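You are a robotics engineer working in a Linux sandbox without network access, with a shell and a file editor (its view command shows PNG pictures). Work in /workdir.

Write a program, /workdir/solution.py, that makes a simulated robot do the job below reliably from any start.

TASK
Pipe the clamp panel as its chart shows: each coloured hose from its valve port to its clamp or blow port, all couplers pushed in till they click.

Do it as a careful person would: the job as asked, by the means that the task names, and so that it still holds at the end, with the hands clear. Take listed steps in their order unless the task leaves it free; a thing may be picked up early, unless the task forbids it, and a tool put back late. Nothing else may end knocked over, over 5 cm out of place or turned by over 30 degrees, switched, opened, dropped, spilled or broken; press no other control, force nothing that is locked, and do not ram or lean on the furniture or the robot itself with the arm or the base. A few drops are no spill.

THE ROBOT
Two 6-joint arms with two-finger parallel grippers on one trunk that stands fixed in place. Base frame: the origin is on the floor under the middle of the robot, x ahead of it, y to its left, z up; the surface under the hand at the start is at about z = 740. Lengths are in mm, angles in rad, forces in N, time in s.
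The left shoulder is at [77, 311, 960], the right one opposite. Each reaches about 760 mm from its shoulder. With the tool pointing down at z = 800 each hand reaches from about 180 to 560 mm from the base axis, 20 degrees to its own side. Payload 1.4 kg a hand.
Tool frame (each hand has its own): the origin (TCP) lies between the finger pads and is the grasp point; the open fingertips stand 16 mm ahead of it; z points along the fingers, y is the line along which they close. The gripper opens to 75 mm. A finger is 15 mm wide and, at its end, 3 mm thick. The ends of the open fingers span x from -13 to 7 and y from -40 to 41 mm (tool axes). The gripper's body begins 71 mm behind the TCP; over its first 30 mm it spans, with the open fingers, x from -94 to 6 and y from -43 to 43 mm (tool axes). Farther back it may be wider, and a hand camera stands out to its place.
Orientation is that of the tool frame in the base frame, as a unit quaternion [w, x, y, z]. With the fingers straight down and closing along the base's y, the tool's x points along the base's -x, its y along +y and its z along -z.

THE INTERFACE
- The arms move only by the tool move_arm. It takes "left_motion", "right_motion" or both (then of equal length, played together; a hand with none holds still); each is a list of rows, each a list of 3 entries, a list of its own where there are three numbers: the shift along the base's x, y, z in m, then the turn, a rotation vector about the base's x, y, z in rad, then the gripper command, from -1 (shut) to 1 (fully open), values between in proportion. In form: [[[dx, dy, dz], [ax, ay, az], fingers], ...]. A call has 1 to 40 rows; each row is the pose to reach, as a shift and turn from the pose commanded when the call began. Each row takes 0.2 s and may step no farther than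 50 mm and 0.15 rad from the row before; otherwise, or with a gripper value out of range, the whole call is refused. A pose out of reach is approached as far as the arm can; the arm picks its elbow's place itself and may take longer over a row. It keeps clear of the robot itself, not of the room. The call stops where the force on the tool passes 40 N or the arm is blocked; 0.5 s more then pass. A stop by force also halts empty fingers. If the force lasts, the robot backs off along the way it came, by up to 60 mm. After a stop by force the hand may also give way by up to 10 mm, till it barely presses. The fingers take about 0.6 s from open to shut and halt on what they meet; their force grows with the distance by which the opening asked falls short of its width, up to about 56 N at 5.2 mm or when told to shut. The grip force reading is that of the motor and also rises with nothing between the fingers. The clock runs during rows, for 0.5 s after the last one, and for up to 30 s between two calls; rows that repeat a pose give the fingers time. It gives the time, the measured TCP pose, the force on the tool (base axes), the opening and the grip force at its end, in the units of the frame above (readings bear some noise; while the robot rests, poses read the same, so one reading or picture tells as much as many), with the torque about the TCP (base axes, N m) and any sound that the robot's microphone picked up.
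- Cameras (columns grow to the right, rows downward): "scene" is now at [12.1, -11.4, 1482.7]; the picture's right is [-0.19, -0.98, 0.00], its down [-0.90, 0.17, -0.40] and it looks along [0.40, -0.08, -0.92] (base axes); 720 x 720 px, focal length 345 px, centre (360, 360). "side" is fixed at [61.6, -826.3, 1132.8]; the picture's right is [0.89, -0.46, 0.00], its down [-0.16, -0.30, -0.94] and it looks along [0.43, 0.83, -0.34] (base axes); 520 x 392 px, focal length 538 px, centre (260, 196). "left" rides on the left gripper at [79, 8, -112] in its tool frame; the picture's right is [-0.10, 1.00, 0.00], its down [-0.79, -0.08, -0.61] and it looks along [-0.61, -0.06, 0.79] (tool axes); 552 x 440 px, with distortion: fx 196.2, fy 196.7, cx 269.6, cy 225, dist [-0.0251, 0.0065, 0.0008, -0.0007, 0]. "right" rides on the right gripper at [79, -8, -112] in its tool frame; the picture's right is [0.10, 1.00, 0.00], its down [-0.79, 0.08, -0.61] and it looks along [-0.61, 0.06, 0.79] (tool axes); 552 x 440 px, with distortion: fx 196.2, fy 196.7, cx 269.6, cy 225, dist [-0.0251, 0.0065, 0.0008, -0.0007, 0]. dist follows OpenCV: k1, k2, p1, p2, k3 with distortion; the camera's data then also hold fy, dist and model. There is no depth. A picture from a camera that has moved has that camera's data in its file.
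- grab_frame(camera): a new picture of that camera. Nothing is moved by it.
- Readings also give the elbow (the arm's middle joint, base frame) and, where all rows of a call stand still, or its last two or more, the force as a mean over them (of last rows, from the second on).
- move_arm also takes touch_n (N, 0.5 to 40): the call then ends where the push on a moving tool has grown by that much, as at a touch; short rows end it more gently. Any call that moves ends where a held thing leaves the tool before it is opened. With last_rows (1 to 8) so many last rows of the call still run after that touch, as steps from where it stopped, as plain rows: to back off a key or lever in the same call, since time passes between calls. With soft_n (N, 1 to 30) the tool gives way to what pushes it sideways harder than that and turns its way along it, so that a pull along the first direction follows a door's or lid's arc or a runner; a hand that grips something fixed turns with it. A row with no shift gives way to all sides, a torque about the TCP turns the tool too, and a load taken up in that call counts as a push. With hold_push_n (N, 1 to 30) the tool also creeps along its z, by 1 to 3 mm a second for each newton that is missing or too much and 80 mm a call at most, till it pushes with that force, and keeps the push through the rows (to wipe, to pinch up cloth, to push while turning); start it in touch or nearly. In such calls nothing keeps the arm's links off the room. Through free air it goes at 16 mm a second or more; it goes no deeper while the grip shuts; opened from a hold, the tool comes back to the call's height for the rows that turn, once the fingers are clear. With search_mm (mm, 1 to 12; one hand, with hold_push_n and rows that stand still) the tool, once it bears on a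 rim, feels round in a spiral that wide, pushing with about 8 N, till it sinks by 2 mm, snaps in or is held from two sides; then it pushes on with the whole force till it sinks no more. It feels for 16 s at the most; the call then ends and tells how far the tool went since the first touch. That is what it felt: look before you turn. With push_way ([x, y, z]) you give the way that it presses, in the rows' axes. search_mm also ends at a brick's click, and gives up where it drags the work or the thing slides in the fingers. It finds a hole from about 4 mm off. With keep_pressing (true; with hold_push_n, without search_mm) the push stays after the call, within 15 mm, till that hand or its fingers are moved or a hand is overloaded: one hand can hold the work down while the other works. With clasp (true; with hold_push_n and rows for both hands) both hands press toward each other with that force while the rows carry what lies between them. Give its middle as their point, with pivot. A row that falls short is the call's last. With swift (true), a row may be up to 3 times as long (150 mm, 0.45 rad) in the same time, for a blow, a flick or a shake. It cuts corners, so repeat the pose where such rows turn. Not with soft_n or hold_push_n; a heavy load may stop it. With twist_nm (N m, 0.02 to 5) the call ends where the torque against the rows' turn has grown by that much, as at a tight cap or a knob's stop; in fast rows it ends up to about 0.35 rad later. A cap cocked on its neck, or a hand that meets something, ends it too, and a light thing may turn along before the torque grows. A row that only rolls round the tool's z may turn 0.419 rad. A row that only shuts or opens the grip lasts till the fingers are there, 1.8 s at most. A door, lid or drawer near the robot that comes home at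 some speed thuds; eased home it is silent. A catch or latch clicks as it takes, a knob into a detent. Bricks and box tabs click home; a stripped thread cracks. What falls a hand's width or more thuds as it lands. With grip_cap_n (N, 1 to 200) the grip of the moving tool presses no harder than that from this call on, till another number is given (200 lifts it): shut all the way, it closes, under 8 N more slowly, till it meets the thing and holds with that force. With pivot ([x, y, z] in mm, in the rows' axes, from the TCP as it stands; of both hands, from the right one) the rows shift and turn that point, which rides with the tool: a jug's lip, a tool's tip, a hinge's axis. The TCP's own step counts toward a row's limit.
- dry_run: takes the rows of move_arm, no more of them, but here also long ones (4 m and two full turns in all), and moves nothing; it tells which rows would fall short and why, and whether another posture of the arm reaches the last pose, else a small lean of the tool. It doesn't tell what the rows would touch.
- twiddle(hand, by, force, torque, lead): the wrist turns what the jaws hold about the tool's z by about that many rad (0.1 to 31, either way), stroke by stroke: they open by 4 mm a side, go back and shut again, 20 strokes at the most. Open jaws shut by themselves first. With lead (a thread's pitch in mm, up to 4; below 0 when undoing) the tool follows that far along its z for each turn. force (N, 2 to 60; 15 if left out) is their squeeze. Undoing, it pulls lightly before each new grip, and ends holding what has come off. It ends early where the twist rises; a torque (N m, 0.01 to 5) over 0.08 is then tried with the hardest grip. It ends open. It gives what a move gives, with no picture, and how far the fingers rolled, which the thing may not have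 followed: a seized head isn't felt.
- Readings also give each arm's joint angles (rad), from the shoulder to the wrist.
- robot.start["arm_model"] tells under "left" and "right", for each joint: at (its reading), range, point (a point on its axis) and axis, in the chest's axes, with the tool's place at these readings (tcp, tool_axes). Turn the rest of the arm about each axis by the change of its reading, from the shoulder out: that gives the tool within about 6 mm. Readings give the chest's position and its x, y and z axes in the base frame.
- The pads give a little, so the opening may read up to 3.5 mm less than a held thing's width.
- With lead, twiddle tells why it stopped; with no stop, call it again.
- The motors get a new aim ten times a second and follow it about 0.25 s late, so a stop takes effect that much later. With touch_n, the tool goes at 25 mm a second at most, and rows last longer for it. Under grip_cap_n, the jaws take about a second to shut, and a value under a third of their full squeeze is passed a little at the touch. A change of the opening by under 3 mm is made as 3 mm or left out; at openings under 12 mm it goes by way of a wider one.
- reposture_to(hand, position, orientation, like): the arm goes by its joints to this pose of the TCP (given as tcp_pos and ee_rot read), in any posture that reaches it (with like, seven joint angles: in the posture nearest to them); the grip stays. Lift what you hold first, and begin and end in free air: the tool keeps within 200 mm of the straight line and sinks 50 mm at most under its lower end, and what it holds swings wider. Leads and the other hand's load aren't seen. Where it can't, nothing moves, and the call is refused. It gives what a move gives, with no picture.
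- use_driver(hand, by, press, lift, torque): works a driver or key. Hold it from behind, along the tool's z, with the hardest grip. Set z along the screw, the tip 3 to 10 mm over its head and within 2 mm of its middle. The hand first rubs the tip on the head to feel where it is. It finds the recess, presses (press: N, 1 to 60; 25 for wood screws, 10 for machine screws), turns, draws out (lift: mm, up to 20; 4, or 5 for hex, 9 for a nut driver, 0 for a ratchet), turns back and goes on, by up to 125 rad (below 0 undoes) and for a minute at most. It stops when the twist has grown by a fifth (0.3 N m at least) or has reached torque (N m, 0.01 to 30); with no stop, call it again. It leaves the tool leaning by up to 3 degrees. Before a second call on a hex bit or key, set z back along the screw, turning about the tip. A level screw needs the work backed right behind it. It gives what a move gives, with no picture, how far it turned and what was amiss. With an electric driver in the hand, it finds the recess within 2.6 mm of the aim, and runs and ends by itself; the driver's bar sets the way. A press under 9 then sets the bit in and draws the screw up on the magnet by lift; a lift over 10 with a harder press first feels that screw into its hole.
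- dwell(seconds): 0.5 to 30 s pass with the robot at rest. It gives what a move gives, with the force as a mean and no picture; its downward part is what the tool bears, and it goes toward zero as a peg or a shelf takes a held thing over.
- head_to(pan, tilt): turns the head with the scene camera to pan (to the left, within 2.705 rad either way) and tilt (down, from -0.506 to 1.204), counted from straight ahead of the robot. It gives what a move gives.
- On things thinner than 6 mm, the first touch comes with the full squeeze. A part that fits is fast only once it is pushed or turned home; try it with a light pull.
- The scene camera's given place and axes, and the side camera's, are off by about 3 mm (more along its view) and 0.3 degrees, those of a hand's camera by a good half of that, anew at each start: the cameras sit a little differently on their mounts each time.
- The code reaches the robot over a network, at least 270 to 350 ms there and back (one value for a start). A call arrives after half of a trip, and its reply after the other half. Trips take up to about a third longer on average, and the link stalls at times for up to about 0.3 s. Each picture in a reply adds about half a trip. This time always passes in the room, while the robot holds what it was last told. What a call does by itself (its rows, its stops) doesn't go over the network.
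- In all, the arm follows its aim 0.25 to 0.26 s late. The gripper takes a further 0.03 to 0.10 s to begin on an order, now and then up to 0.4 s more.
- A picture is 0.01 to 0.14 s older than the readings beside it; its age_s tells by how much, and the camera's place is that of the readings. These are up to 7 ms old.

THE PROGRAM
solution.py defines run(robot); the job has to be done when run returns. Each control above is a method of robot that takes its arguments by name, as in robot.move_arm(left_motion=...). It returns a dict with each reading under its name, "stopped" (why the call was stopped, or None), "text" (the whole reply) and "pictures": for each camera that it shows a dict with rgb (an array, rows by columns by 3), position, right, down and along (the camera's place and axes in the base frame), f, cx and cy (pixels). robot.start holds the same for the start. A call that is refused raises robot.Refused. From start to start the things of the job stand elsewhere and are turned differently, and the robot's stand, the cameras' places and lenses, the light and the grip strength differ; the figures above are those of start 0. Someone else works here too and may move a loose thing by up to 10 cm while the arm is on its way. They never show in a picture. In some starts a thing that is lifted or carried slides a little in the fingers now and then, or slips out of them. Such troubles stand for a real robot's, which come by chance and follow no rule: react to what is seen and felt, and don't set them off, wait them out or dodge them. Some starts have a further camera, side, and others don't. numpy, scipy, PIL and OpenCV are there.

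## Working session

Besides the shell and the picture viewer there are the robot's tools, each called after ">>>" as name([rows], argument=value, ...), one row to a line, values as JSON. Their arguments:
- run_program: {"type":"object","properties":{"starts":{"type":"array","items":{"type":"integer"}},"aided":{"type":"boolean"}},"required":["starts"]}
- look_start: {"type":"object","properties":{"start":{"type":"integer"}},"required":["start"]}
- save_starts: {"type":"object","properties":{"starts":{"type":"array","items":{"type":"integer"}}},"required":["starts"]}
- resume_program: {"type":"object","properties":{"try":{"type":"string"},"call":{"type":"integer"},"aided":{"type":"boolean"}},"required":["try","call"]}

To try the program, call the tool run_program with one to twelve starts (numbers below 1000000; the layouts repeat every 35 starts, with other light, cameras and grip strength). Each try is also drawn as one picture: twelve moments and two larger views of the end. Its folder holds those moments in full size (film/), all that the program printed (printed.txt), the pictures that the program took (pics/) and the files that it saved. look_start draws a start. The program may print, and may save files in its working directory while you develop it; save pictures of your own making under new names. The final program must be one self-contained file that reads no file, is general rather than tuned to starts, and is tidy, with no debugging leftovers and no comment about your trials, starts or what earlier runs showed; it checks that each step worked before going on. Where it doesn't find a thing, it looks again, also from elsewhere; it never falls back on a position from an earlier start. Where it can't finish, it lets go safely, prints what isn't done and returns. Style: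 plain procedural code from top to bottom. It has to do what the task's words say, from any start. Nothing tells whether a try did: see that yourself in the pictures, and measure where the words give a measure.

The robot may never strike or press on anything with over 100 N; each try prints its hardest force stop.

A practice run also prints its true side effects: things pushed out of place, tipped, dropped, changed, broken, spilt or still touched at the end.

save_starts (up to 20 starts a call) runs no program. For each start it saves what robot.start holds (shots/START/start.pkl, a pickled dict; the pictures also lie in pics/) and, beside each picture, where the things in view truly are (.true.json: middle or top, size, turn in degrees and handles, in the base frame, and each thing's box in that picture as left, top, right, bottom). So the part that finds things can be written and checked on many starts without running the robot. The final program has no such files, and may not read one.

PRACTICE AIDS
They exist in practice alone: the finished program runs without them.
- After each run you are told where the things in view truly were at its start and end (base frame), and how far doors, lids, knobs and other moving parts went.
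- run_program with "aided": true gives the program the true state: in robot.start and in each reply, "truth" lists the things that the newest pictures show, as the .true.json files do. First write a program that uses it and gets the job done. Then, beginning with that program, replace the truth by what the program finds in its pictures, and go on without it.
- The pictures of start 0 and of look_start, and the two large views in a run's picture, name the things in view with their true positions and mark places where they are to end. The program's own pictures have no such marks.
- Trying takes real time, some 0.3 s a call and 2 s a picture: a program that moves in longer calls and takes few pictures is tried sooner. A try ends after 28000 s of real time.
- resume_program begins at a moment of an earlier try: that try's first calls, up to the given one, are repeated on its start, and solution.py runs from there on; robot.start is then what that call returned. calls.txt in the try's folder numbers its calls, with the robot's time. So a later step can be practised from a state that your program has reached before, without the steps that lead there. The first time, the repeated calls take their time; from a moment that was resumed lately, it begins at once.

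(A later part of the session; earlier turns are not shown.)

```bash
cd /workdir && sed -n 1,330p src/g_job.py
```

```text
# ---------------------------------------------------------------- handling the hoses

ENTERED_DEPTH, SEATED_DEPTH = 3.6, 13.7
# How far an arm bends beyond what its readings show, in mm for each newton.
ARM_FLEX = 0.3
OPEN_GAP, WIDE_GAP = 30.0, 65.0
MOST_MISHAPS = 8
# With a coupler held at less slant than this, the hand's camera would meet the table before the click.
LEAST_SLANT = 18 * DEGREE
# The steps of pushing a coupler home: depth, force, and the tilt in degrees about which it is wiggled, if it is.
PUSHES = [(3, 1, None), (7, 8, None), (10, 14, None), (12, 18, None), (12, 18, 0), (12, 22, None), (12, 18, 0), (12, 25, None),
          (13, 18, -4), (13, 18, 4), (13, 21, 0), (13, 28, None), (13, 31, None)]
# For each valve port from the left: the hand that plugs it, and the bearing at which the hose's other end waits.
FIRST_ENDS = [("left", 115), ("right", 80), ("right", 118), ("right", -115), ("right", -115)]
# The order of work, as valve port and ends to have plugged; it leaves every port free on the side that its hand comes from.
ORDER = [(1, 1), (2, 2), (1, 2), (3, 2), (4, 1), (0, 1), (4, 2), (0, 2)]


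def hold_for(slant, wrap, free):
    """A coupler's pose in the tool's frame.

    It slants against the tool's x; the fingertips wrap so far past its axis and leave so much of its tip free.
    """
    axes = turn(times(-np.pi / 2 - slant, LEFT))
    sin, cos = np.sin(slant), np.cos(slant)
    return times(10 * sin + 16 * cos - wrap, axes[..., 0]) - times(free + 16 * sin + 7 * cos, axes[..., 2]), axes


def slant_in(job, hand):
    return np.arcsin(-job["hold"][hand][1][2, 2])


def holding(job, hand, coupler):
    """The tool's pose that puts the held coupler at this pose."""
    return compose(coupler, inverse(job["hold"][hand]))


def held_now(job, hand):
    return compose(tool_now(job, hand), job["hold"][hand])


def upright(place, heading, tilt=0.0):
    """A coupler's pose with its nipple down, for a hand with this heading; it may tilt away from the hand."""
    return np.asarray(place, float), turn(times(heading, UP)) @ turn(tilt * LEFT)


def grips(job, hand, least=12.0):
    return least < job["reply"][hand + "_finger_gap"] < 16.5


def check_grip(job, hand):
    if not grips(job, hand):
        raise RuntimeError(f"the {hand} hand has lost its coupler")


def stand_off(grasp, hold, distance):
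    return shifted(grasp, distance * (grasp[1] @ hold[1]) @ (-1, 0, 0.25))


def plan_grasp(job, hand, colour, end, slant, way, like=None):
    """The best grasp of a coupler from about this way, as its cost, the tool's pose and the hold.

    The palm keeps off an arching hose, which would tilt the coupler before the fingers shut.
    """
    rolls, slants, wraps, frees = combinations(np.arange(-180, 180, 7.5) * DEGREE, np.arange(10, 61, 5) * DEGREE,
                                               (7.3, 9.3, 11.8), (17.0, 22.0, 27.0))
    holds = hold_for(slants, wraps, frees)
    rolled = coupler_pose(end[0], end[1][:, 2])[1] @ turn(times(rolls, UP))
    grasps = compose((end[0], rolled), inverse(holds))
    stages = np.stack([joints_to(job, hand, stand_off(grasps, holds, distance)) for distance in (4, 20, 55)], 1)
    ease = leeway(stages).min(1)
    costs = (abs(slants - slant) / 0.12 - 2 * rolled[:, :, 0] @ way - wraps / 12 + frees / 2 - 8 * np.minimum(ease, 0.25)
             + 0.4 * (stages[:, 0, 4:] ** 2).sum(1))
    if like is not None:
        costs += 4 * length(turn_between(like[1], grasps[1]))
    first = job["ends"][colour][0]
    if first[1][2, 2] > 0.9:
        hose = (hose_line(first, end) - grasps[0][:, None]) @ grasps[1]
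        costs += np.interp(box_distance(hose, [PALM]).min(1), (0, 27), (10, 0))
    fingertips = np.stack([to_base(grasps, (x, side * (job["gap"][hand] / 2 + 2), 16)) for x in (7, -10) for side in (-1, 1)])
    costs[(ease < 0.04) | (bench_distance(job, fingertips).min(0) < -1.0)] = np.inf
    best = np.argsort(costs)
    best = np.r_[best[:60], best[60:300:4], best[300:1500:20]]
    room = clearance(job, hand, stages[best].reshape(-1, 6), job["gap"][hand], colour).reshape(-1, 3).min(1)
    costs = np.where(room > 1.0, costs[best] - 0.6 * np.minimum(room, 7.0), np.inf)
    k = best[costs.argmin()]
    return costs.min(), (grasps[0][k], grasps[1][k]), (holds[0][k], holds[1][k])


def take(job, hand, colour, end, slant, way=-UP):
    """Look at a coupler from two sides and grip it by its sleeve; if need be, the fingers nudge loose neighbours aside."""
    def planned(coupler, like=None):
        fixed = {other: ends for other, ends in job["ends"].items() if other == colour or job["plugged"][other]}
        for ends in (job["ends"], fixed):
            cost, *plan = plan_grasp(dict(job, ends=ends), hand, colour, coupler, slant, way, like)
            if cost < np.inf:
                return plan
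        raise RuntimeError(f"the {hand} hand can't get at the {colour} coupler")

    travel(job, hand, viewpoint(job, hand, end, compose(*planned(end))[1][:, 0], -0.9, job["tried"]))
    for _ in range(3):
        views = [look(job, hand)]
        job["tried"].append(views[0]["pose"][0])
        before, end = end, measure_coupler(job, colour, views, end)
        if length(end[0] - before[0]) < 7:
            break
        job["reply"] = job["robot"].dwell(seconds=1.0)
    grasp, hold = planned(end)
    travel(job, hand, stand_off(grasp, hold, 55))
    end = measure_coupler(job, colour, views + [look(job, hand)], end)
    grasp, hold = planned(end, grasp)
    glide(job, hand, stand_off(grasp, hold, 40))
    glide(job, hand, stand_off(grasp, hold, 18))
    job["hold"][hand] = hold
    glide(job, hand, grasp, 0.2)
    set_gap(job, hand, 0.0)
    log("   grip", job["reply"][hand + "_finger_gap"], job["reply"][hand + "_gripper_force"], to_local(held_now(job, hand), to_base(end, 32 * UP)), hold[0], held_now(job, hand)[1][:, 0])  # DEV
    if not grips(job, hand, 13.3):
        let_go(job, hand)
        raise RuntimeError(f"the {hand} hand has missed the {colour} coupler")
    job["tried"].clear()


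def pick_up(job, colour):
    """Take a loose hose by one coupler and lift it till it hangs free. Returns the hand that has it."""
    survey(job, colour)
    plans = [(plan_grasp(job, hand, colour, end, 35 * DEGREE, -UP)[0], hand, k)
             for hand in HANDS for k, end in enumerate(job["ends"][colour])]
    _, hand, k = min(plans)
    take(job, hand, colour, job["ends"][colour][k], 35 * DEGREE)
    job["ends"][colour] = []
    start = held_now(job, hand)
    along = start[1][:, 2]
    middle = np.clip(to_local(job["panel"], start[0] + 110 * along), (-10, -260, 340), (60, 260, 340))
    lifted = holding(job, hand, shifted(start, 70 * UP + 20 * AHEAD))
    high = holding(job, hand, upright(to_base(job["panel"], middle), np.clip(bearing(along), -0.3, 0.3) - 0.2))
    drive(job, {hand: [*straight(job, hand, tool_now(job, hand), lifted), joints_to(job, hand, high)]}, 0.6)
    loosen(job, hand)
    check_grip(job, hand)
    return hand


def hold_up(job, hand, colour):
    """Hold a hose up between the arms and find its free end. Returns where that hangs in the held coupler's frame."""
    job["ends"][colour] = []
    travel(job, hand, holding(job, hand, upright((350, 30 * SIDE[hand], 1080), -30 * DEGREE * SIDE[hand])), 0.6)
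    check_grip(job, hand)
    job["ends"][colour] = [held_now(job, hand), find_hanging(job, colour, hand)]
    return to_local(held_now(job, hand), job["ends"][colour][1][0])


def hand_over(job, giver, colour, bend):
    """The other hand takes the hanging coupler, the hands change heights, and the first lets go.

    A hose keeps much of the way it was first bent, so it is led off at this angle to the taker's heading.
    """
    taker, side, end = OTHER[giver], SIDE[giver] * DEGREE, job["ends"][colour][1]
    job["gap"][taker], taken = WIDE_GAP, np.clip(bend, 54, 66)
    take(job, taker, colour, end, 30 * DEGREE, 20 * level(bearing(end[0] - held_now(job, giver)[0]) + (180 - taken) * side))
    log("   az0", np.degrees(bearing(to_local(held_now(job, taker), held_now(job, giver)[0]))))  # DEV
    job["ends"][colour] = []
    place = np.array([450, -20 * SIDE[giver], 0])
    for height, span, other_height, tilt, most in [(970, 135, 1070, 0, 75), (985, 160, 1025, 10, 95), (1005, 190, 990, 30, 180),
                                                   (1020, 205, 975, 40, 180), (1030, 135, 935, 0, 180)]:
        poses = {taker: upright(place + height * UP, (125 - min(bend, most)) * side),
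                 giver: upright(place + span * level(125 * side) + other_height * UP, -55 * side, tilt * DEGREE)}
        drive(job, {hand: straight(job, hand, tool_now(job, hand), holding(job, hand, pose)) for hand, pose in poses.items()}, 0.5)
        log("   station", clearance(job, taker, joints_now(job, taker), 15), *[(held_now(job, h)[0] - poses[h][0]).round() for h in HANDS])  # DEV
        peek(job)  # DEV
        if sum(length(held_now(job, hand)[0] - pose[0]) for hand, pose in poses.items()) > 22:
            let_go(job, taker)
            raise RuntimeError(f"the {colour} hose is taut between the hands")
    loosen(job, taker)
    check_grip(job, taker)
    let_go(job, giver)
    return taker


def let_go(job, hand):
    """Open the fingers and draw them back off the coupler."""
    back = -held_now(job, hand)[1][:, 0]
    job["hold"][hand] = None
    set_gap(job, hand, OPEN_GAP)
    start = tool_now(job, hand)
    clear = shifted(start, 28 * back + 6 * UP)
    drive(job, {hand: [*straight(job, hand, start, clear), *straight(job, hand, clear, shifted(clear, 15 * back + 50 * UP))]}, 0.35)


def push_lead(hand, joints, tip, force):
    """How far the joints' aims have to lead for a point of the tool to press straight down with this force."""
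    return force * levers(hand, joints, tip) / 1000 / JOINT_STIFFNESS


def headings_at(job, hand, colour, port):
    """The headings from which the held coupler might be plugged into a port, and what each costs."""
    headings = np.arange(-130, 131, 4) * DEGREE
    stages = np.stack([joints_to(job, hand, holding(job, hand, upright(port + height * UP - back * level(headings), headings)))
                       for height, back in ((-SEATED_DEPTH, 0), (-7, 28), (20, 36), (15, 0), (60, 0))], 1)
    room = clearance(job, hand, stages[:, 1:].reshape(-1, 6), OPEN_GAP, colour, other_arm=False).reshape(-1, 4).min(1)
    centres, radii = arm_balls(job, hand, stages[:, 0], 15)
    room = np.minimum(room, (bench_distance(job, centres) - radii)[:, radii > 6].min(1) - 3)
    pushing = stages[:, 0] + push_lead(hand, stages[:, 0], job["hold"][hand][0], 28.0)
    centres, radii = arm_balls(job, hand, pushing, OPEN_GAP)
    ease = np.minimum(leeway(stages).min(1), leeway(pushing) + 0.1)
    costs = (np.interp(room, (-10, 2, 8), (40, 3, 0)) + np.interp(ease, (-0.2, 0.05, 0.25), (60, 2, 0))
             + np.interp((box_distance(centres, ROBOT_BOXES) - radii).min(1), (-30, 5), (8, 0)))
    return headings, costs


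def bring_first_end(job, hand, colour, port, hang, direction):
    """Set a hose's hanging end down at this bearing from a port, and carry the held one to just above that port."""
    park(job, OTHER[hand])
    job["ends"][colour] = []
    headings, costs = headings_at(job, hand, colour, port)
    wanted, radius = job["panel"][1] @ level(direction), length(hang[:2])
    outs = level(headings + bearing(hang))
    heading, out = (choices[(costs + 6 * length(outs - wanted)).argmin()] for choices in (headings, outs))
    touch = max(TABLE_Z - hang[2] - port[2], 30)
    plans = []
    for lead, lag in zip(*combinations((1.0, 0.75, 0.5, 0.25, 0.0), (0.0, 0.1, 0.2, 0.3, 0.4))):
        landing = (radius + 40) * unit(out + lead * (wanted - out))
        aside = landing - radius * level(heading * (1 - lag / 2) + bearing(hang))
        poses = [holding(job, hand, upright(port + reach * aside + height * UP, heading * (1 - part * lag)))
                 for reach, height, part in ((1, touch + 135, 1), (1, touch, 0.5), (0.8, 16, 0.3), (0, 16, 0), (0, 12, 0))]
        route = np.concatenate([straight(job, hand, a, b) for a, b in zip(poses[:1] + poses, poses)])
        worth = min(leeway(route).min() / 0.06, clearance(job, hand, route, 15).min() / 10, 1.0) + 0.1 * lead - 0.05 * lag
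        plans.append((worth, poses[0], route, landing))
    _, top, route, landing = max(plans, key=lambda plan: plan[0])
    log("first", np.degrees([heading, bearing(out), bearing(landing)]), costs.min(), _)  # DEV
    travel(job, hand, top, 0.6)
    job["reply"] = job["robot"].dwell(seconds=1.0)
    peek(job)  # DEV
    drive(job, {hand: route}, 0.3)
    peek(job)  # DEV
    loosen(job, hand)
    job["ends"][colour] = [upright(np.r_[(port + landing)[:2], TABLE_Z], 0.0)]
    return heading


def swing_out(job, hand, colour):
    """Unless a plugged hose arches out to a hand's side, take it lightly by its middle and lead it there.

    It is first led too far and drawn down, or it would spring back.
    """
    port = job["ends"][colour][0][0]

    def posture(angle, radius, height, lean):
        out = job["panel"][1] @ level(angle * SIDE[hand] * DEGREE)
        return joints_to(job, hand, (port + radius * out + height * UP, tool_axes(bearing(-out), lean)))

    for most in (135, 138, 145, 360):
        middle, way = find_arch(job, hand, colour)
        start = (SIDE[hand] * bearing((middle - port) @ job["panel"][1]) / DEGREE + 90) % 360 - 90
        if start < most:
            return
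        leans = np.arange(0, 0.5, 0.1)
        choices = turn(times(leans * SIDE[hand], level(bearing(way)))) @ tool_axes(bearing(-way), 0.0)
        room = clearance(job, hand, joints_to(job, hand, (middle - 2 * UP, choices)), OPEN_GAP, colour)
        log("   room", room)  # DEV
        if room.max() < -6:
            return
        grasp = (middle - 2 * UP, choices[(np.minimum(room, 5) - 8 * leans).argmax()])
        travel(job, hand, shifted(grasp, -70 * grasp[1][:, 2]))
        look(job, hand)
        del job["ends"][colour][1:]
        glide(job, hand, grasp)
        set_gap(job, hand, 3.0)
        log("   grip hose", job["reply"][hand + "_finger_gap"], job["reply"][hand + "_gripper_force"], *truly(job))  # DEV
        if job["reply"][hand + "_gripper_force"] > 0.5:
            lifted = max(grasp[0][2] - port[2], 52) + 18
            stations = [(angle, ARCH_RADIUS, lifted, -0.25) for angle in np.linspace(start, 85, 4)]
            stations += [(85, 103, 38, -0.25), (100, 88, 52, -0.1), (116, ARCH_RADIUS, 52, 0.0)]
            drive(job, {hand: [posture(*station) for station in stations]}, 0.3)
        peek(job)  # DEV
        set_gap(job, hand, OPEN_GAP)
        glide(job, hand, shifted(tool_now(job, hand), 70 * UP))


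def bring_second_end(job, hand, colour, port):
    """Lift the held end of a plugged hose over the panel's blocks and carry it to just above a port."""
    headings, costs = headings_at(job, hand, colour, port)
    heading = headings[(costs + 2 * abs(headings + 85 * DEGREE * SIDE[hand])).argmin()]
    log("second", np.degrees(heading), costs[headings == heading])  # DEV
    del job["ends"][colour][1:]
    glide(job, hand, shifted(tool_now(job, hand), max(port[2] + 25 - held_now(job, hand)[0][2], 20) * UP))
    drive(job, {hand: [joints_to(job, hand, holding(job, hand, upright(port + 35 * UP, heading)))]}, 0.4)
    loosen(job, hand)
    glide(job, hand, holding(job, hand, upright(port + 12 * UP, heading)))
    return heading


def heard_click(job):
    return "snap" in str(job["reply"].get("heard"))


def push_home(job, hand, mouth):
    """Lower the held coupler from its pose at a port's mouth and press step by step, wiggling it where it sticks.

    Returns whether it clicked; if not, it is wiggled out again.
    """
    lead = solve_joints(hand, job["aim"][hand]) - joints_now(job, hand)

    def press(depth, force, wiggle=None):
        tilts = np.zeros((1, 3)) if wiggle is None else np.r_[ring(wiggle * LEFT, 3.0, 6), [wiggle * LEFT]]
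        route = joints_to(job, hand, holding(job, hand, (mouth[0] - depth * UP, mouth[1] @ turn(tilts * DEGREE))))
        with suppress(RuntimeError):
            drive(job, {hand: route + lead + push_lead(hand, route, job["hold"][hand][0], force)}, 0.25)
        felt = length(job["reply"][hand + "_force"])
        note_push(job, hand, mouth[0], (force, wiggle), mouth[0][2] - held_now(job, hand)[0][2] - ARM_FLEX * min(force, felt + 2))  # DEV
        return mouth[0][2] - held_now(job, hand)[0][2] - ARM_FLEX * min(force, felt + 2), felt

    reached = felt = 0.0
    for depth, force, wiggle in PUSHES:
        if wiggle is not None or felt < np.interp(reached, (ENTERED_DEPTH, 7), (15, 30)):
            reached, felt = press(min(depth, max(reached + 3.5, 7)), force, wiggle)
            on_rim = (felt > 15 or job["reply"]["stopped"]) and reached < (1.5 if wiggle is None else ENTERED_DEPTH)
            if heard_click(job) or on_rim or felt < 0.5 * force - 6:
                break
    for force, wiggle in ((0, None), (-6, 0), (-6, -4), (-6, 4), (-10, 0)):
        if not heard_click(job) and (force == 0 or reached > ENTERED_DEPTH):
            reached, _ = press(min(reached, SEATED_DEPTH) + force / 2, force, wiggle)
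    if heard_click(job):
        press(SEATED_DEPTH, 0)
        return True
    check_grip(job, hand)
    glide(job, hand, holding(job, hand, shifted(mouth, 8 * UP)), 0.15)
    return False


def feel_in(job, hand, port, heading):
```

```bash
cd /workdir && sed -n 330,700p src/g_job.py
```

```text
def feel_in(job, hand, port, heading):
    """Try the held coupler at a port, then a little beyond and short of it. Returns whether it clicked."""
    for beyond in (0, 3, -3, 6):
        mouth = upright(port + beyond * level(heading), heading)
        settle(job, hand, holding(job, hand, shifted(mouth, 4 * UP)), 0.8)
        if push_home(job, hand, mouth):
            return True
    return False


def plug(job, hand, colour, port, heading):
    """With the other hand watching, line the held coupler up over a port, push it in and let go.

    Returns whether that could be done with this grip.
    """
    watcher, gripped, eyes = OTHER[hand], job["hold"][hand], []
    hovering = upright(port + 5 * UP, heading)
    job["ends"][colour].insert(job["plugged"][colour], hovering)

    def measured(margin):
        check_grip(job, hand)
        views = [look(job, hand), look(job, watcher)]
        eyes.append(views[1]["pose"][0])
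        if length(turn_between(gripped[1], job["hold"][hand][1])) > 7 * DEGREE:
            margin -= 0.04
        coupler, told = measure_held(job, colour, views, compose(tool_now(job, hand), gripped), port, margin)
        case(job, "held", colour, views, held_now(job, hand), hand, coupler, job["scores"], told)  # DEV
        if told[1] or len(eyes) == 1:
            job["hold"][hand] = compose(inverse(tool_now(job, hand)), coupler)
        return all(told)

    for margin in (0.05, 0.0, 0.16, 0.0):
        for _ in range(3):
            travel(job, watcher, viewpoint(job, watcher, hovering, level(heading), 0.8, eyes))
            if measured(margin):
                break
        if slant_in(job, hand) < LEAST_SLANT:
            return False
        for height in (7, 5, 5):
            settle(job, hand, holding(job, hand, upright(port + height * UP, heading)), 0.8)
            measured(margin)
            tip, axes = held_now(job, hand)
            if length((tip - port)[:2]) < 1.5 and axes[2, 2] > np.cos(4 * DEGREE):
                break
        if feel_in(job, hand, port, heading):
            break
    else:
        return False
    job["ends"][colour][job["plugged"][colour]] = upright(port - SEATED_DEPTH * UP, heading)
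    job["plugged"][colour] += 1
    set_gap(job, hand, 22.0)
    park(job, watcher)
    let_go(job, hand)
    park(job, hand)
    return True


def lay_down(job, hand, colour, direction):
    """Set the held coupler on the table beside the panel and let go; a plugged hose's end goes to this bearing."""
    del job["ends"][colour][job["plugged"][colour]:]
    if job["plugged"][colour]:
        place = to_local(job["panel"], job["ends"][colour][0][0]) * (1, 1, 0) + 185 * level(direction)
        place[1] = SIDE[hand] * max(abs(place[1]), 175)
        tilt = max(40 * DEGREE - slant_in(job, hand), 0.0)
        poses = [upright(to_base(job["panel"], place + height * UP), -85 * DEGREE * SIDE[hand], tilt) for height in (80, 4)]
        glide(job, hand, shifted(tool_now(job, hand), (poses[0][0][2] - held_now(job, hand)[0][2]) * UP))
        drive(job, {hand: [joints_to(job, hand, holding(job, hand, poses[0]))]}, 0.4)
    else:
        places = to_base(job["panel"], times(np.arange(200, 310, 10) * SIDE[hand], LEFT))
        place = places[cdist(places[:, 1:], hose_balls(job)[:, 1:3]).min(1).argmax()]
        poses = [upright(place + shift, 0.0, tilt) for shift, tilt in (((70, 0, 260), 0), ((70, 0, 90), 0), ((-30, 0, 6), 0.9))]
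        glide(job, hand, shifted(tool_now(job, hand), max(poses[0][0][2] - held_now(job, hand)[0][2], 0) * UP), 0.6)
        travel(job, hand, holding(job, hand, poses[0]), 0.6)
    for pose in poses[1:]:
        glide(job, hand, holding(job, hand, pose))
    let_go(job, hand)


def pipe_hose(job, colour, plugger, direction):
    """Do the next step for one hose: its first end into the valve port, or its second into the clamp port."""
    port = job["ports"][colour][job["plugged"][colour]]
    inward = direction * SIDE[plugger] > 0
    hand = next((hand for hand in HANDS if job["hold"][hand] is not None), None)
    if job["plugged"][colour] == 0:
        hand = hand or pick_up(job, colour)
        hang = hold_up(job, hand, colour)
        for count in range(3):
            well_bent = count > 0 or inward == (bearing(hang) * SIDE[hand] < -55 * DEGREE)
            if hand == plugger and well_bent and (count > 1 or slant_in(job, hand) > LEAST_SLANT + 5 * DEGREE):
                break
            hand = hand_over(job, hand, colour, 100 if inward and hand != plugger else 25)
            hang = hold_up(job, hand, colour)
        heading = bring_first_end(job, hand, colour, port, hang, direction * DEGREE)
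    else:
        if hand is None:
            hand = "left" if direction > 0 else "right"
            swing_out(job, hand, colour)
            survey(job, colour, hand)
            plugged, end = job["ends"][colour]
            take(job, hand, colour, end, 45 * DEGREE, 2 * level(bearing(plugged[0] - end[0])) - SIDE[hand] * LEFT - 2 * UP)
        heading = bring_second_end(job, hand, colour, port)
    if not plug(job, hand, colour, port, heading):
        park(job, OTHER[hand])
        lay_down(job, hand, colour, direction * DEGREE)
        raise RuntimeError(f"the {colour} coupler doesn't go in with this grip")


def new_job(robot):
    """All that the program knows while it works."""
    start = robot.start
    return {"robot": robot, "reply": start,
            "aim": {hand: read_pose(start, hand) for hand in HANDS}, "gap": dict.fromkeys(HANDS, OPEN_GAP),
            "mount": {hand: compose(inverse(read_pose(start, hand)), make_view(start["pictures"][hand])["pose"]) for hand in HANDS},
            "hold": dict.fromkeys(HANDS), "ends": {colour: [] for colour in COLOURS}, "plugged": dict.fromkeys(COLOURS, 0),
            "tried": []}


def get_ready(job):
    """Clear the view, find the panel, read its chart and calibrate both arms."""
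    job.update(trim=FIRST_TRIM.copy(), doubt=np.diag(FIRST_DOUBT ** 2), head=None)
    drive(job, {hand: [solve_joints(hand, parked(hand))] for hand in HANDS})
    for pan, tilt in ((0.0, 1.15), (0.4, 1.0), (-0.4, 1.0), (0.0, 0.8)):
        job["reply"] = job["robot"].head_to(pan=pan, tilt=tilt)
        view = look(job, "scene")
        job["panel"] = find_panel(view)
        job["chart"] = job["panel"] and read_chart(job, view)
        if job["chart"]:
            break
    else:
        raise RuntimeError("the panel and its chart aren't in sight")
    register(view, job["panel"], np.diag([3.0, 3.0, 5.0, 0.005, 0.005, 0.005]) ** 2)
    job["head"] = view["pose"]
    job["ports"] = {colour: [to_base(job["panel"], ports[row.index(colour)]) for ports, row in zip((VALVE_PORTS, CLAMP_PORTS), job["chart"])]
                    for colour in COLOURS}
    for hand in HANDS:
        calibrate(job, hand)


def recover(job, colour, direction, failures):
    """Free and park the hands after so many failures with one grip.

    After one a hand may keep its coupler, after two it lays it down, and after three it just lets go.
    """
    for hand in HANDS:
        if job["hold"][hand] is not None and (failures > 2 or not grips(job, hand)):
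            let_go(job, hand)
    holders = sorted((hand for hand in HANDS if job["hold"][hand] is not None), key=lambda hand: -held_now(job, hand)[0][2])
    for hand in holders[1:]:
        let_go(job, hand)
    for hand in holders[:1]:
        glide(job, hand, shifted(tool_now(job, hand), max(TABLE_Z + 70 - held_now(job, hand)[0][2], 0) * UP), 0.15)
    for hand in sorted(HANDS, key=lambda hand: job["hold"][hand] is not None):
        if failures > 1 and job["hold"][hand] is not None:
            lay_down(job, hand, colour, direction * DEGREE)
        if job["hold"][hand] is None:
            set_gap(job, hand, max(job["gap"][hand], OPEN_GAP))
            park(job, hand)
            job["gap"][hand] = OPEN_GAP


def work_on(job, number, wanted):
    """Plug so many ends of the hose for one valve port, with further tries after mishaps."""
    colour, (plugger, direction) = job["chart"][0][number], FIRST_ENDS[number]
    mishaps = while_holding = 0
    while job["plugged"][colour] < wanted and mishaps < MOST_MISHAPS:
        try:
            pipe_hose(job, colour, plugger, direction)
        except (RuntimeError, job["robot"].Refused) as mishap:
            log("TROUBLE", mishap)  # DEV
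            peek(job)  # DEV
            print(f"{colour} hose: {mishap}")
            mishaps += 1
            while_holding = while_holding + 1 if any(grips(job, hand) for hand in HANDS) else 0
            for further in range(4):
                with suppress(RuntimeError, job["robot"].Refused):
                    recover(job, colour, direction, further + (while_holding if mishaps < MOST_MISHAPS else 2))
                    break


def look_over(job):
    """See that the plugged couplers still stand in their ports; any other counts as unplugged again."""
    views = [look(job, "scene")]
    for hand in HANDS:
        travel(job, hand, pose_by_panel(job, hand, 0, 50, 205, -85, 25))
        views.append(look(job, hand))
        park(job, hand)
    for colour in COLOURS:
        for k in reversed(range(job["plugged"][colour])):
            if not is_seated(colour, views, job["ends"][colour][k]):
                del job["ends"][colour][k]
                job["ports"][colour].append(job["ports"][colour].pop(k))
                job["plugged"][colour] -= 1


def run(robot):
    job = new_job(robot)
    for _ in range(3):
        try:
            get_ready(job)
            break
        except (RuntimeError, robot.Refused) as mishap:
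            print(f"Getting ready: {mishap}")
    else:
        print("Not done: no hose is fitted.")
        return
    for _ in range(2):
        for number, wanted in ORDER:
            work_on(job, number, wanted)
            if job["plugged"][job["chart"][0][number]] < wanted: return  # DEV
        with suppress(RuntimeError, robot.Refused):
            look_over(job)
        missing = [f"{2 - count} {colour}" for colour, count in job["plugged"].items() if count < 2]
        if not missing:
            break
    for hand in HANDS:
        with suppress(RuntimeError, robot.Refused):
            park(job, hand)
    print(f"Not done: couplers still to plug: {', '.join(missing)}." if missing else "All five hoses are fitted and have clicked in.")
```

```bash
cd /workdir && cat src/f_see.py
```

```text
# ---------------------------------------------------------------- finding couplers in pictures

COLOURS = ("red", "blue", "yellow", "green", "black")
# Hue and least saturation; brass looks like the yellow hose.
TINTS = {"red": (2, 0.3), "blue": (217, 0.26), "yellow": (42, 0.4), "green": (130, 0.2)}
STEEL, BRASS, RUBBER = range(3)
MIDDLE, COLLAR_TOP, SLEEVE, RADIUS = 18.0, 18.6, 29.0, 7.8
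# Spots on a coupler's edges: the part inside, the distance from the tip, the radius, the angle round
# from the camera's side, which way is outward (0 sideways, 1 toward the hose, -1 toward the tip), weight.
EDGES = np.array(
    [(STEEL, z, 3.7, angle, 0, 0.7) for z in (2, 4.5, 9, 11.5) for angle in (-90, 90)] + [(STEEL, 0.5, 3.0, 0, -1, 0.7)]
    + [(BRASS, z, RADIUS, angle, 0, 2.0) for z in (15, 17) for angle in (-90, 90)]
    + [(part, z, RADIUS, angle, way, 1.0) for part, z, way in ((BRASS, 13.5, -1), (BRASS, COLLAR_TOP, 1), (RUBBER, COLLAR_TOP, -1))
       for angle in (-50, -32, -12, 12, 32, 50)]
    + [(RUBBER, z, RADIUS, angle, 0, 1.0) for z in (21, 24, 27, 30, 33, 36) for angle in (-90, 90)]
    + [(RUBBER, 38.8, RADIUS, angle, 1, 1.0) for angle in (-56, 56)]
    + [(RUBBER, z, radius, angle, 0, 0.8) for z, radius in ((44.5, 4.4), (50, 3.0), (56, 3.0)) for angle in (-90, 90)])
# Spots inside it: the part, the distance from the tip, the angle round from the camera's side.
INSIDE = np.array([(BRASS, 16, angle) for angle in (-50, -30, -10, 10, 30, 50)]
                  + [(RUBBER, z, angle) for z in (22, 28, 34) for angle in (-40, 0, 40)])
# In the panel's frame: where couplers are sought, the valves' black coils, and places from which a hand looks.
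WORK_AREA = ((-260, -480, 0), (218, 520, 120))
COIL_ROW = ((78, -120, 0), (135, 120, 120))
LOOKOUTS = [(20, 275, 255, -75, 3), (30, 350, 240, -70, -5), (20, 130, 270, -70, 0)]
# How far out from its port the middle of a hose is, while its other end stands on the table.
ARCH_RADIUS = 85.0


def ramp(values, zero, one):
    return np.clip((values - zero) / (one - zero), 0, 1)


def likeness(rgb, colour):
    """How much each pixel looks like a colour, from 0 to 1."""
    hue, saturation, value = cv2.split(cv2.cvtColor(rgb, cv2.COLOR_RGB2HSV))
    saturation = saturation * value / (value + 6)
    if colour == "steel":
        return ramp(value, 15, 45) * ramp(saturation, 0.6, 0.35)
    if colour == "black":
        return ramp(value, 125, 45) * ramp(saturation, 0.42, 0.18)
    middle, least = TINTS[colour]
    return ramp(abs((hue - middle + 180) % 360 - 180), 30, 14) * ramp(saturation, least, least + 0.3)


def tinted(view, colour, target=None):
    """The view with the layers that a coupler of one colour near a target is matched against."""
    rgb = cv2.GaussianBlur(view["rgb"], (0, 0), 0.5)
    seen = 1 - hidden_pixels(view, target).astype(np.float32)
    seen[[0, -1]] = seen[:, [0, -1]] = 0
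    brass = likeness(rgb, "yellow")
    brass = np.maximum(brass, ramp(rgb[..., 0], 150, 220) * ramp(warmth(rgb), 0.04, 0.15) * cv2.dilate(brass, np.ones((7, 7))))
    return dict(view, shades=np.sqrt(rgb + 4), parts=np.dstack([likeness(rgb, "steel"), brass, likeness(rgb, colour), seen]),
                trust=np.array([1.0, 1.0, 0.5 if colour == "black" else 1.0]))


def coupler_pixels(view, guesses, z, front, side):
    """For each guess of a coupler's middle and axis, the pixels of spots so far from its tip, toward the camera and aside."""
    middles, axes = guesses[:, :3], unit(guesses[:, 3:])
    sides = unit(np.cross(axes, view["pose"][0] - middles))
    frames = np.stack([axes, np.cross(sides, axes), sides, middles - view["pose"][0]], 1) @ view["pose"][1] @ view["matrix"].T
    points = np.stack(np.broadcast_arrays(np.subtract(z, MIDDLE), front, side, 1), -1).astype(np.float32) @ frames.astype(np.float32)
    return points[..., :2] / np.maximum(points[..., 2:], 5)


def close_scores(view, guesses):
    """How well the edges and colours in a view fit each guess: about 0.2 to 0.6 for a true one."""
    part, z, radius, angle, way, weight = EDGES.T
    on_far_rim = way * (z != COLLAR_TOP) * dot(guesses[:, 3:], view["pose"][0] - guesses[:, :3])[:, None] > 0
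    edges = coupler_pixels(view, guesses, z, np.where(on_far_rim, -radius, radius) * np.cos(angle * DEGREE), radius * np.sin(angle * DEGREE))
    along = unit(np.diff(coupler_pixels(view, guesses, (10, 30), 0, 0), axis=1))
    across = unit(np.diff(coupler_pixels(view, guesses, MIDDLE, 0, (-7, 7)), axis=1))
    outward = times(way, along) + times((way == 0) * np.sign(angle), across)
    inner, outer = sample(view["parts"], edges - 1.6 * outward), sample(view["parts"], edges + 1.1 * outward)
    contrast = length(sample(view["shades"], edges - 0.9 * outward) - sample(view["shades"], edges + 0.9 * outward))
    own = (slice(None), np.arange(len(EDGES)), part.astype(int))
    marks = (inner[own] * (0.35 * (1 - outer[own]) + 0.9 * contrast / (contrast + 3)) - 0.2) * inner[..., 3] * outer[..., 3]
    weight = weight * view["trust"][own[2]]
    part, z, angle = INSIDE.T
    inside = sample(view["parts"], coupler_pixels(view, guesses, z, RADIUS * np.cos(angle * DEGREE), RADIUS * np.sin(angle * DEGREE)))
    filling = (inside[:, np.arange(len(INSIDE)), part] - 0.6) * inside[..., 3]
    return (marks @ weight + filling @ view["trust"][part]) / weight.sum()


def far_scores(view, guesses):
    """How much each guess looks like the thick end of a thin hose, from 0 to about 1."""
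    def bars(z, radius, offset):
        sides = offset[..., None] + (-radius - 4, -0.45 * radius, 0.45 * radius, radius + 4)
        tints = sample(view["slim"], coupler_pixels(view, guesses, np.broadcast_to(z[:, None], sides.shape).ravel(), 0, sides.ravel()))
        left, inner, other, right = np.moveaxis(tints.reshape(-1, *sides.shape), -1, 0)
        return np.maximum(np.minimum(inner, other) - 0.7 * np.maximum(left, right) - 0.3 * np.minimum(left, right), 0).mean(-1).max(-1)

    runs = np.arange(6, 60, 9.0)
    sleeve = bars(np.array([22.0, 28.0, 34.0]), 8.5, np.zeros((1, 3)))
    hose = bars(44 + runs, 2.0, np.outer(np.linspace(-1, 1, 9) ** 3 + np.linspace(-1, 1, 9), runs ** 2 / 280))
    beyond = sample(view["slim"], coupler_pixels(view, guesses, (2, 7, 2, 7, -5), 0, (-6, -6, 6, 6, 0))).mean(1)
    collar = sample(view["parts"], coupler_pixels(view, guesses, 16, 6.5, (-4, 0, 4)))[..., BRASS].mean(1)
    return sleeve ** 0.6 * (hose + 0.02) ** 0.6 * (1 - beyond) * (1 + 0.4 * collar)


def best_fits(view, guesses, rate, count):
    """Improve the best distinct guesses by random steps. Returns them and their scores, best first.

    rate(trials, origins) scores trials, given the guesses that they began as.
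    """
    scores = np.concatenate([rate(some, some) for some in np.array_split(guesses, len(guesses) // 2000 + 1)])
    chosen = []
    while len(chosen) < count and scores.max() > -np.inf:
        chosen.append(guesses[scores.argmax()])
        aside = np.cross(guesses[:, :3] - chosen[-1][:3], unit(chosen[-1][:3] - view["pose"][0]))
        scores[(length(aside) < 5) & (length(guesses[:, 3:] - chosen[-1][3:]) < 0.5)] = -np.inf
    fits, origins = np.array(chosen), np.repeat(chosen, 40, 0)
    for size in np.geomspace(2.0, 0.2, 12):
        steps = RANDOM.normal(0, size, (len(fits), 40, 6)) * (1, 1, 1, 0.06, 0.06, 0.06)
        steps[..., :3] += times(RANDOM.normal(0, 2 * size, steps.shape[:2]), unit(fits[:, None, :3] - view["pose"][0]))
        steps[:, 0] = 0
        trials = (fits[:, None] + steps).reshape(-1, 6)
        trials[:, 3:] = unit(trials[:, 3:])
        scores = rate(trials, origins).reshape(-1, 40)
        fits = trials.reshape(-1, 40, 6)[np.arange(len(fits)), scores.argmax(1)]
    order = np.argsort(-scores.max(1))
    return fits[order], scores.max(1)[order]


def as_guess(coupler):
    return np.r_[to_base(coupler, MIDDLE * UP), coupler[1][:, 2]]


def as_coupler(guess):
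    return coupler_pose(guess[:3] - MIDDLE * unit(guess[3:]), guess[3:])


def spread_of(place, tilt, way=np.zeros(3)):
    """The covariance of a guess that is so unsure in place and tilt, and besides along one way."""
    return np.diag(np.repeat((place, tilt), 3)) ** 2 + np.pad(np.outer(way, way), (0, 3))


def refine(views, guess, spread, noises, least):
    """Fit a coupler in each view and join what they tell; noises says by how many mm each view may be off.

    Returns the better guess, its covariance and each view's score.
    """
    sightings, scores = {}, np.zeros(len(views))

    def joined():
        doubt = np.linalg.inv(np.linalg.inv(spread) + sum(weight for _, weight in sightings.values()))
        return guess + doubt @ sum((weight @ (fit - guess) for fit, weight in sightings.values()), np.zeros(6)), doubt

    for k in 2 * list(range(len(views))):
        sightings.pop(k, None)
        expected, doubt = joined()
        root = np.linalg.cholesky(doubt + spread_of(1.5 + noises[k], 0.03))
        whiten = np.linalg.inv(root)
        guesses = expected + RANDOM.normal(size=(2500, 6)) @ root.T * RANDOM.uniform(0.4, 1.7, (2500, 1))
        fits, marks = best_fits(views[k], guesses, lambda trials, _: close_scores(views[k], trials) - 0.005 * length((trials - expected) @ whiten.T) ** 2, 5)
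        scores[k] = marks[0]
        if marks[0] > least:
            sight = unit(fits[0, :3] - views[k]["pose"][0])
            side = unit(np.cross(sight, fits[0, 3:]))
            rows = np.array([np.r_[side / noises[k], 0, 0, 0], np.r_[np.cross(side, sight) / (noises[k] + 0.4), 0, 0, 0],
                             np.r_[0, 0, 0, side * min(100 * marks[0], 35)]])
            sightings[k] = fits[0], rows.T @ rows
    return *joined(), scores


def slimmed(view, colour, distance):
    """The view with one more layer: what has this colour and, at this distance, is no wider than a coupler."""
    view = tinted(view, colour)
    rubber, seen = view["parts"][..., RUBBER], view["parts"][..., 3]
    disc = cv2.getStructuringElement(cv2.MORPH_ELLIPSE, (int(30 * view["matrix"][0, 0] / distance) | 1,) * 2)
    if colour == "black":
        shade = view["shades"].max(2)
        slim = np.sqrt(rubber) * ramp(cv2.morphologyEx(shade, cv2.MORPH_CLOSE, disc) / shade, 1.08, 1.4)
    else:
        slim = np.sqrt(cv2.morphologyEx(rubber, cv2.MORPH_TOPHAT, disc))
    thick = ramp(cv2.GaussianBlur(slim * seen, (0, 0), len(disc) / 10), 0.35, 0.8).astype(float) + 1e-9
    return dict(view, slim=slim * seen, chance=thick.ravel() / thick.sum())


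def sleeve_of(guesses):
    return guesses[..., :3] + (SLEEVE - MIDDLE) * guesses[..., 3:]


def search(views, lodge):
    """The likeliest couplers anywhere in some views, best first, each with its score in every view.

    lodge(eye, rays) gives places and axes that sleeves on these rays might have.
    """
    def guesses_on(view, sights):
        sleeves, axes = lodge(view["pose"][0], sights)
        return np.c_[sleeves - (SLEEVE - MIDDLE) * axes, axes][:12000]

    def rating(some):
        return lambda trials, origins: (sum(far_scores(view, trials) for view in some)
                                        - 0.01 * length((trials - origins) / np.repeat((5.0, 0.2), 3)) ** 2)

    leads = []
    for view in views:
        rows, cols = np.unravel_index(RANDOM.choice(view["slim"].size, 60000, p=view["chance"]), view["slim"].shape)
        guesses = guesses_on(view, rays(view, np.c_[cols, rows]))
        if len(guesses):
            fits = best_fits(view, guesses, rating([view]), 20)[0][:10]
            leads += [fits, guesses_on(view, np.tile(unit(sleeve_of(fits) - view["pose"][0]), (1000, 1)))]
    found = []
    for fit in best_fits(views[0], np.concatenate(leads), rating(views), 20)[0] if leads else ():
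        if all(length(np.cross(sleeve_of(fit - other), unit(other[:3] - view["pose"][0]))) > 15 for other, _ in found for view in views):
            found.append((fit, np.array([far_scores(view, fit[None])[0] for view in views])))
    return found


def rested(guess, reach):
    """The coupler of a guess, laid flat on the table if its sleeve is no farther than reach above it."""
    if (guess[2] + np.array([-4.0, 20.0]) * guess[5]).max() < TABLE_Z + RADIUS + reach:
        guess = np.r_[guess[:2], TABLE_Z + RADIUS, guess[3:5], 0.0]
    return as_coupler(guess)


def arch_from(plugged, side, views):
    """The middle of a hose that arches from a plugged coupler to one side and the way that it runs on there, or None."""
    outs = side * RANDOM.uniform(10, 205, 20000) * DEGREE
    guesses = np.c_[plugged[0] + ARCH_RADIUS * level(outs) + times(RANDOM.uniform(25, 105, len(outs)), UP),
                    unit(level(RANDOM.normal(outs, 0.25)) + times(RANDOM.uniform(-0.8, 0.1, len(outs)), UP))]
    runs, sides = combinations(MIDDLE + np.linspace(-32, 32, 9), (-7, -1.5, 1.5, 7))

    def ridge(view, trials):
        left, inner, other, right = sample(view["slim"], coupler_pixels(view, trials, runs, 0, sides)).reshape(-1, 9, 4).T
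        return np.sqrt(np.maximum((inner + other) / 2 - np.maximum(left, right), 0)).mean(0)

    def rate(trials, _):
        out = (trials[:, :3] - plugged[0]) * (1, 1, 0)
        return (np.mean([ridge(view, trials) for view in views], 0) - 0.002 * (length(out) - ARCH_RADIUS) ** 2
                - 0.2 * length(trials[:, 3:] - unit(unit(out) - 0.35 * UP)) ** 2 - 5e-5 * (trials[:, 2] - plugged[0][2] - 60) ** 2)

    fits, scores = best_fits(views[0], guesses, rate, 10)
    log("   arch", fits[0, :3], np.degrees([bearing(fits[0, :3] - plugged[0]), bearing(fits[0, 3:]), np.arcsin(fits[0, 5])]).round(), [int(100 * ridge(view, fits[:1])[0]) for view in views], (100 * scores[0]).round(), (100 * scores[length(fits[:, :3] - fits[0, :3]) > 15][:1]).round())  # DEV
    return (fits[0, :3], fits[0, 3:]) if sum(ridge(view, fits[:1])[0] > 0.35 for view in views) > 1 else None


def from_above(views, colour):
    return [slimmed(view, colour, 0.85 * (view["pose"][0][2] - TABLE_Z)) for view in views]


def find_arch(job, hand, colour):
    """Find the middle of a hose that is plugged at one end, and note where its other end should stand."""
    park(job, hand)
    views = [look(job, "scene")]
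    for place in ((20, 90, 215, -70, 5), (30, 150, 215, -60, 10), (60, 40, 225, -10, 0)):
        travel(job, hand, pose_by_panel(job, hand, *place))
        views.append(look(job, hand))
        arch = arch_from(job["ends"][colour][0], SIDE[hand], from_above(views, colour))
        log("   true", [t["centre"] for t in DEV.get("now") or [] if t["name"] == colour + " air hose"])  # DEV
        if arch:
            job["ends"][colour][1:] = [coupler_pose(np.r_[(arch[0] + 95 * arch[1])[:2], TABLE_Z], UP)]
            return arch
    raise RuntimeError(f"the {colour} hose isn't in sight at its port")


def resting_ends(job, colour, views):
    """The couplers of a hose that rest on the bench: two that lie, or one that stands while the other is plugged."""
    plugged, views = job["ends"][colour][:job["plugged"][colour]], from_above(views, colour)

    def lodge(eye, sights):
        rises = RANDOM.uniform(0.0, 1.0, len(sights)) ** (0.7 if plugged else 6) * (90 if plugged else 40) * DEGREE
        axes = times(np.cos(rises), level(RANDOM.uniform(-np.pi, np.pi, len(sights)))) + times(np.sin(rises), UP)
        heights = TABLE_Z + 8 + 22 * np.sin(rises) + np.maximum(RANDOM.uniform(-60, 50, len(sights)), 0)
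        places = eye + times((heights - eye[2]) / np.minimum(sights[:, 2], -0.05), sights)
        local = to_local(job["panel"], places)
        fit = (box_distance(local, [WORK_AREA]) < 0) & (box_distance(local, [COIL_ROW]) > 0)
        fit &= abs(np.minimum(bench_distance(job, places) - 8, bench_distance(job, places - 27 * axes) - 2)) < 7
        for end in job["ends"][colour][1:] if plugged else ():
            fit &= length((places - end[0])[:, :2]) < 70
        return places[fit], axes[fit]

    found = search(views, lodge)
    log("   found", colour, *[(to_local(job["panel"], f[:3]).round(), (s * 100).round()) for f, s in found[:3]])  # DEV
    return [rested(fit, 8.0) for fit, scores in found if scores.max() > 0.65 or scores.sum() > 0.45 * (len(views) + 0.3)][:2 - len(plugged)]


def survey(job, colour, first=None):
    """Find the couplers that are not plugged. The hands look from more and more places till one hose's are found."""
    for hand in HANDS:
        park(job, hand)
    views = [look(job, "scene")]
    wanted = 2 - job["plugged"][colour]
    ends = resting_ends(job, colour, views) or job["ends"][colour][job["plugged"][colour]:]
    first = first or ("right" if ends and to_local(job["panel"], ends[0][0])[1] < 0 else "left")
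    for count, (hand, place) in enumerate((hand, place) for hand in (first, OTHER[first]) for place in LOOKOUTS):
        travel(job, hand, shifted(pose_by_panel(job, hand, *place), RANDOM.uniform(-12, 12, 3)))
        views.append(look(job, hand))
        ends = resting_ends(job, colour, views)
        if len(ends) == wanted or count == len(LOOKOUTS) - 1:
            park(job, hand)
        if len(ends) == wanted:
            break
    park(job, hand)
    case(job, "survey", colour, views, job["panel"])  # DEV
    for other in COLOURS:
        done = job["plugged"][other]
        if other == colour:
            job["ends"][other][done:] = ends
        elif done < 2:
            job["ends"][other][done:] = resting_ends(job, other, views) or job["ends"][other][done:]
    if not ends:
        raise RuntimeError(f"no free {colour} coupler is in sight")


def hanging_end(job, colour, held, views):
    """The coupler that hangs from a held one, or None."""
    def lodge(eye, sights):
        places = eye + times(dot(held[0] - 80 * UP - eye, sights) + RANDOM.uniform(-220, 220, len(sights)), sights)
        out, down = length((places - held[0])[:, :2]), held[0][2] - places[:, 2]
        fit = (out < 210) & (down > -50) & (down < 210) & (np.hypot(out, down) > 55) & (dot(places - eye, sights) > 80)
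        return places[fit], unit(UP + RANDOM.normal(0, 0.17, (fit.sum(), 3)))

    found = search([slimmed(view, colour, 0.8 * length(held[0] - 80 * UP - view["pose"][0])) for view in views], lodge)
    log("   hanging", colour, *[(to_local(held, f[:3]).round(), (s * 100).round()) for f, s in found[:3]])  # DEV
    return as_coupler(found[0][0]) if found and np.sort(found[0][1])[-2] > 0.35 else None


def find_hanging(job, colour, holder):
    """Find the free end of a hose that a hand holds up, with the head's and both hands' cameras."""
    other = OTHER[holder]
    for x, y, z, heading, lean in ((330, 170, 1100, -70, 60), (400, 210, 1060, -80, 65), (290, 230, 1080, -50, 45)):
        travel(job, other, (np.array([x, y * SIDE[other], z]), tool_axes(heading * SIDE[other] * DEGREE, lean * DEGREE)))
        job["reply"] = job["robot"].dwell(seconds=1.0)
        views = [look(job, camera) for camera in ("scene", *HANDS)]
        end = hanging_end(job, colour, held_now(job, holder), views)
        case(job, "hang", colour, views, shifted(held_now(job, holder), -150 * UP), holder, end)  # DEV
        if end:
            return end
    raise RuntimeError(f"the {colour} hose's hanging end isn't in sight")


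def measure_coupler(job, colour, views, end):
    """A free coupler's pose from near views; the last of them counts most."""
    noises = [2.0] * (len(views) - 1) + [0.5]
    guess, _, scores = refine([tinted(view, colour) for view in views], as_guess(end), spread_of(7.0, 0.2), noises, 0.12)
    case(job, "free", colour, views, end, None, as_coupler(guess), scores)  # DEV
    if scores.min() < 0.12:
        raise RuntimeError(f"the {colour} coupler isn't where it was seen")
    return rested(guess, 3.0 if len(views) == 1 else 0.8)


def anchored(job, view, port):
    """A view that showed too few of the panel's marks, with its camera shifted so that at least one port fits."""
    for place, pixel, fit, _ in () if view["sure"] else match_marks(view, job["panel"], 14):
        peak = length(place - port) < 10 and peak_near(fit, (0, 0), 14)
        if peak:
            eye = place - length(place - view["pose"][0]) * rays(view, pixel + peak[0])
            return dict(view, pose=(eye, view["pose"][1]), sure=True)
    return view


def measure_held(job, colour, views, held, port, margin):
    """A held coupler's pose near a port, from its own hand's view and a watcher's, and whether each of them told.

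    The fingers hide much of it, so it counts as pivoted in them only where that fits better by a margin.
    """
    views = [anchored(job, tinted(view, colour, to_base(held, SLEEVE * UP)), port) for view in views]
    axes, noises = np.kron(np.eye(2), held[1]), [0.5 if view["sure"] else 2.5 for view in views]
    firm, pivoted = (refine(views, as_guess(held), axes @ np.diag([4.5, 1.5, 4.5, pivot, 0.03, 0.001]) ** 2 @ axes.T, noises, 0.06)
                     for pivot in (0.025, 0.2))
    guess, _, scores = pivoted if pivoted[2].sum() > np.maximum(firm[2], 0.06).sum() + margin else firm
    tip, axis = as_coupler(guess)[0], unit(guess[3:])
    job["scores"] = scores  # DEV
    return (tip, turn(np.cross(held[1][:, 2], axis)) @ held[1]), [score > 0.06 and view["sure"] for score, view in zip(scores, views)]


def is_seated(colour, views, seat):
    """Whether most of some views show a sleeve of this colour at its seat."""
    z, angle = combinations((24, 29, 34), (-0.45, 0, 0.45))
    shares = [sample(likeness(view["rgb"], colour), coupler_pixels(view, as_guess(seat)[None], z, RADIUS * np.cos(angle), RADIUS * np.sin(angle))).mean()
              for view in views]
    log("   seated", colour, 100 * np.array(shares))  # DEV
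    return np.median(shares) > 0.25


def read_chart(job, view):
    """The colours that the chart shows for the valve ports and for the clamp ports, each from the left, or None."""
    patch = np.stack(combinations([0], np.arange(-15, 16, 1.5), np.arange(-12, 13, 3)), -1)
    rows = []
    for line_ends in CHART_LINE_ENDS:
        pixels = project(view, to_base(compose(job["panel"], CHART), line_ends[:, None] + patch))
        shares = np.stack([sample(likeness(view["rgb"], colour), pixels).mean(1) for colour in COLOURS], 1)
        ports, picks = linear_sum_assignment(-shares)
        log("chart", picks, shares[ports, picks] * 100)  # DEV
        if shares[ports, picks].min() < 0.06:
            return None
        rows.append([COLOURS[k] for k in picks])
    return rows
```

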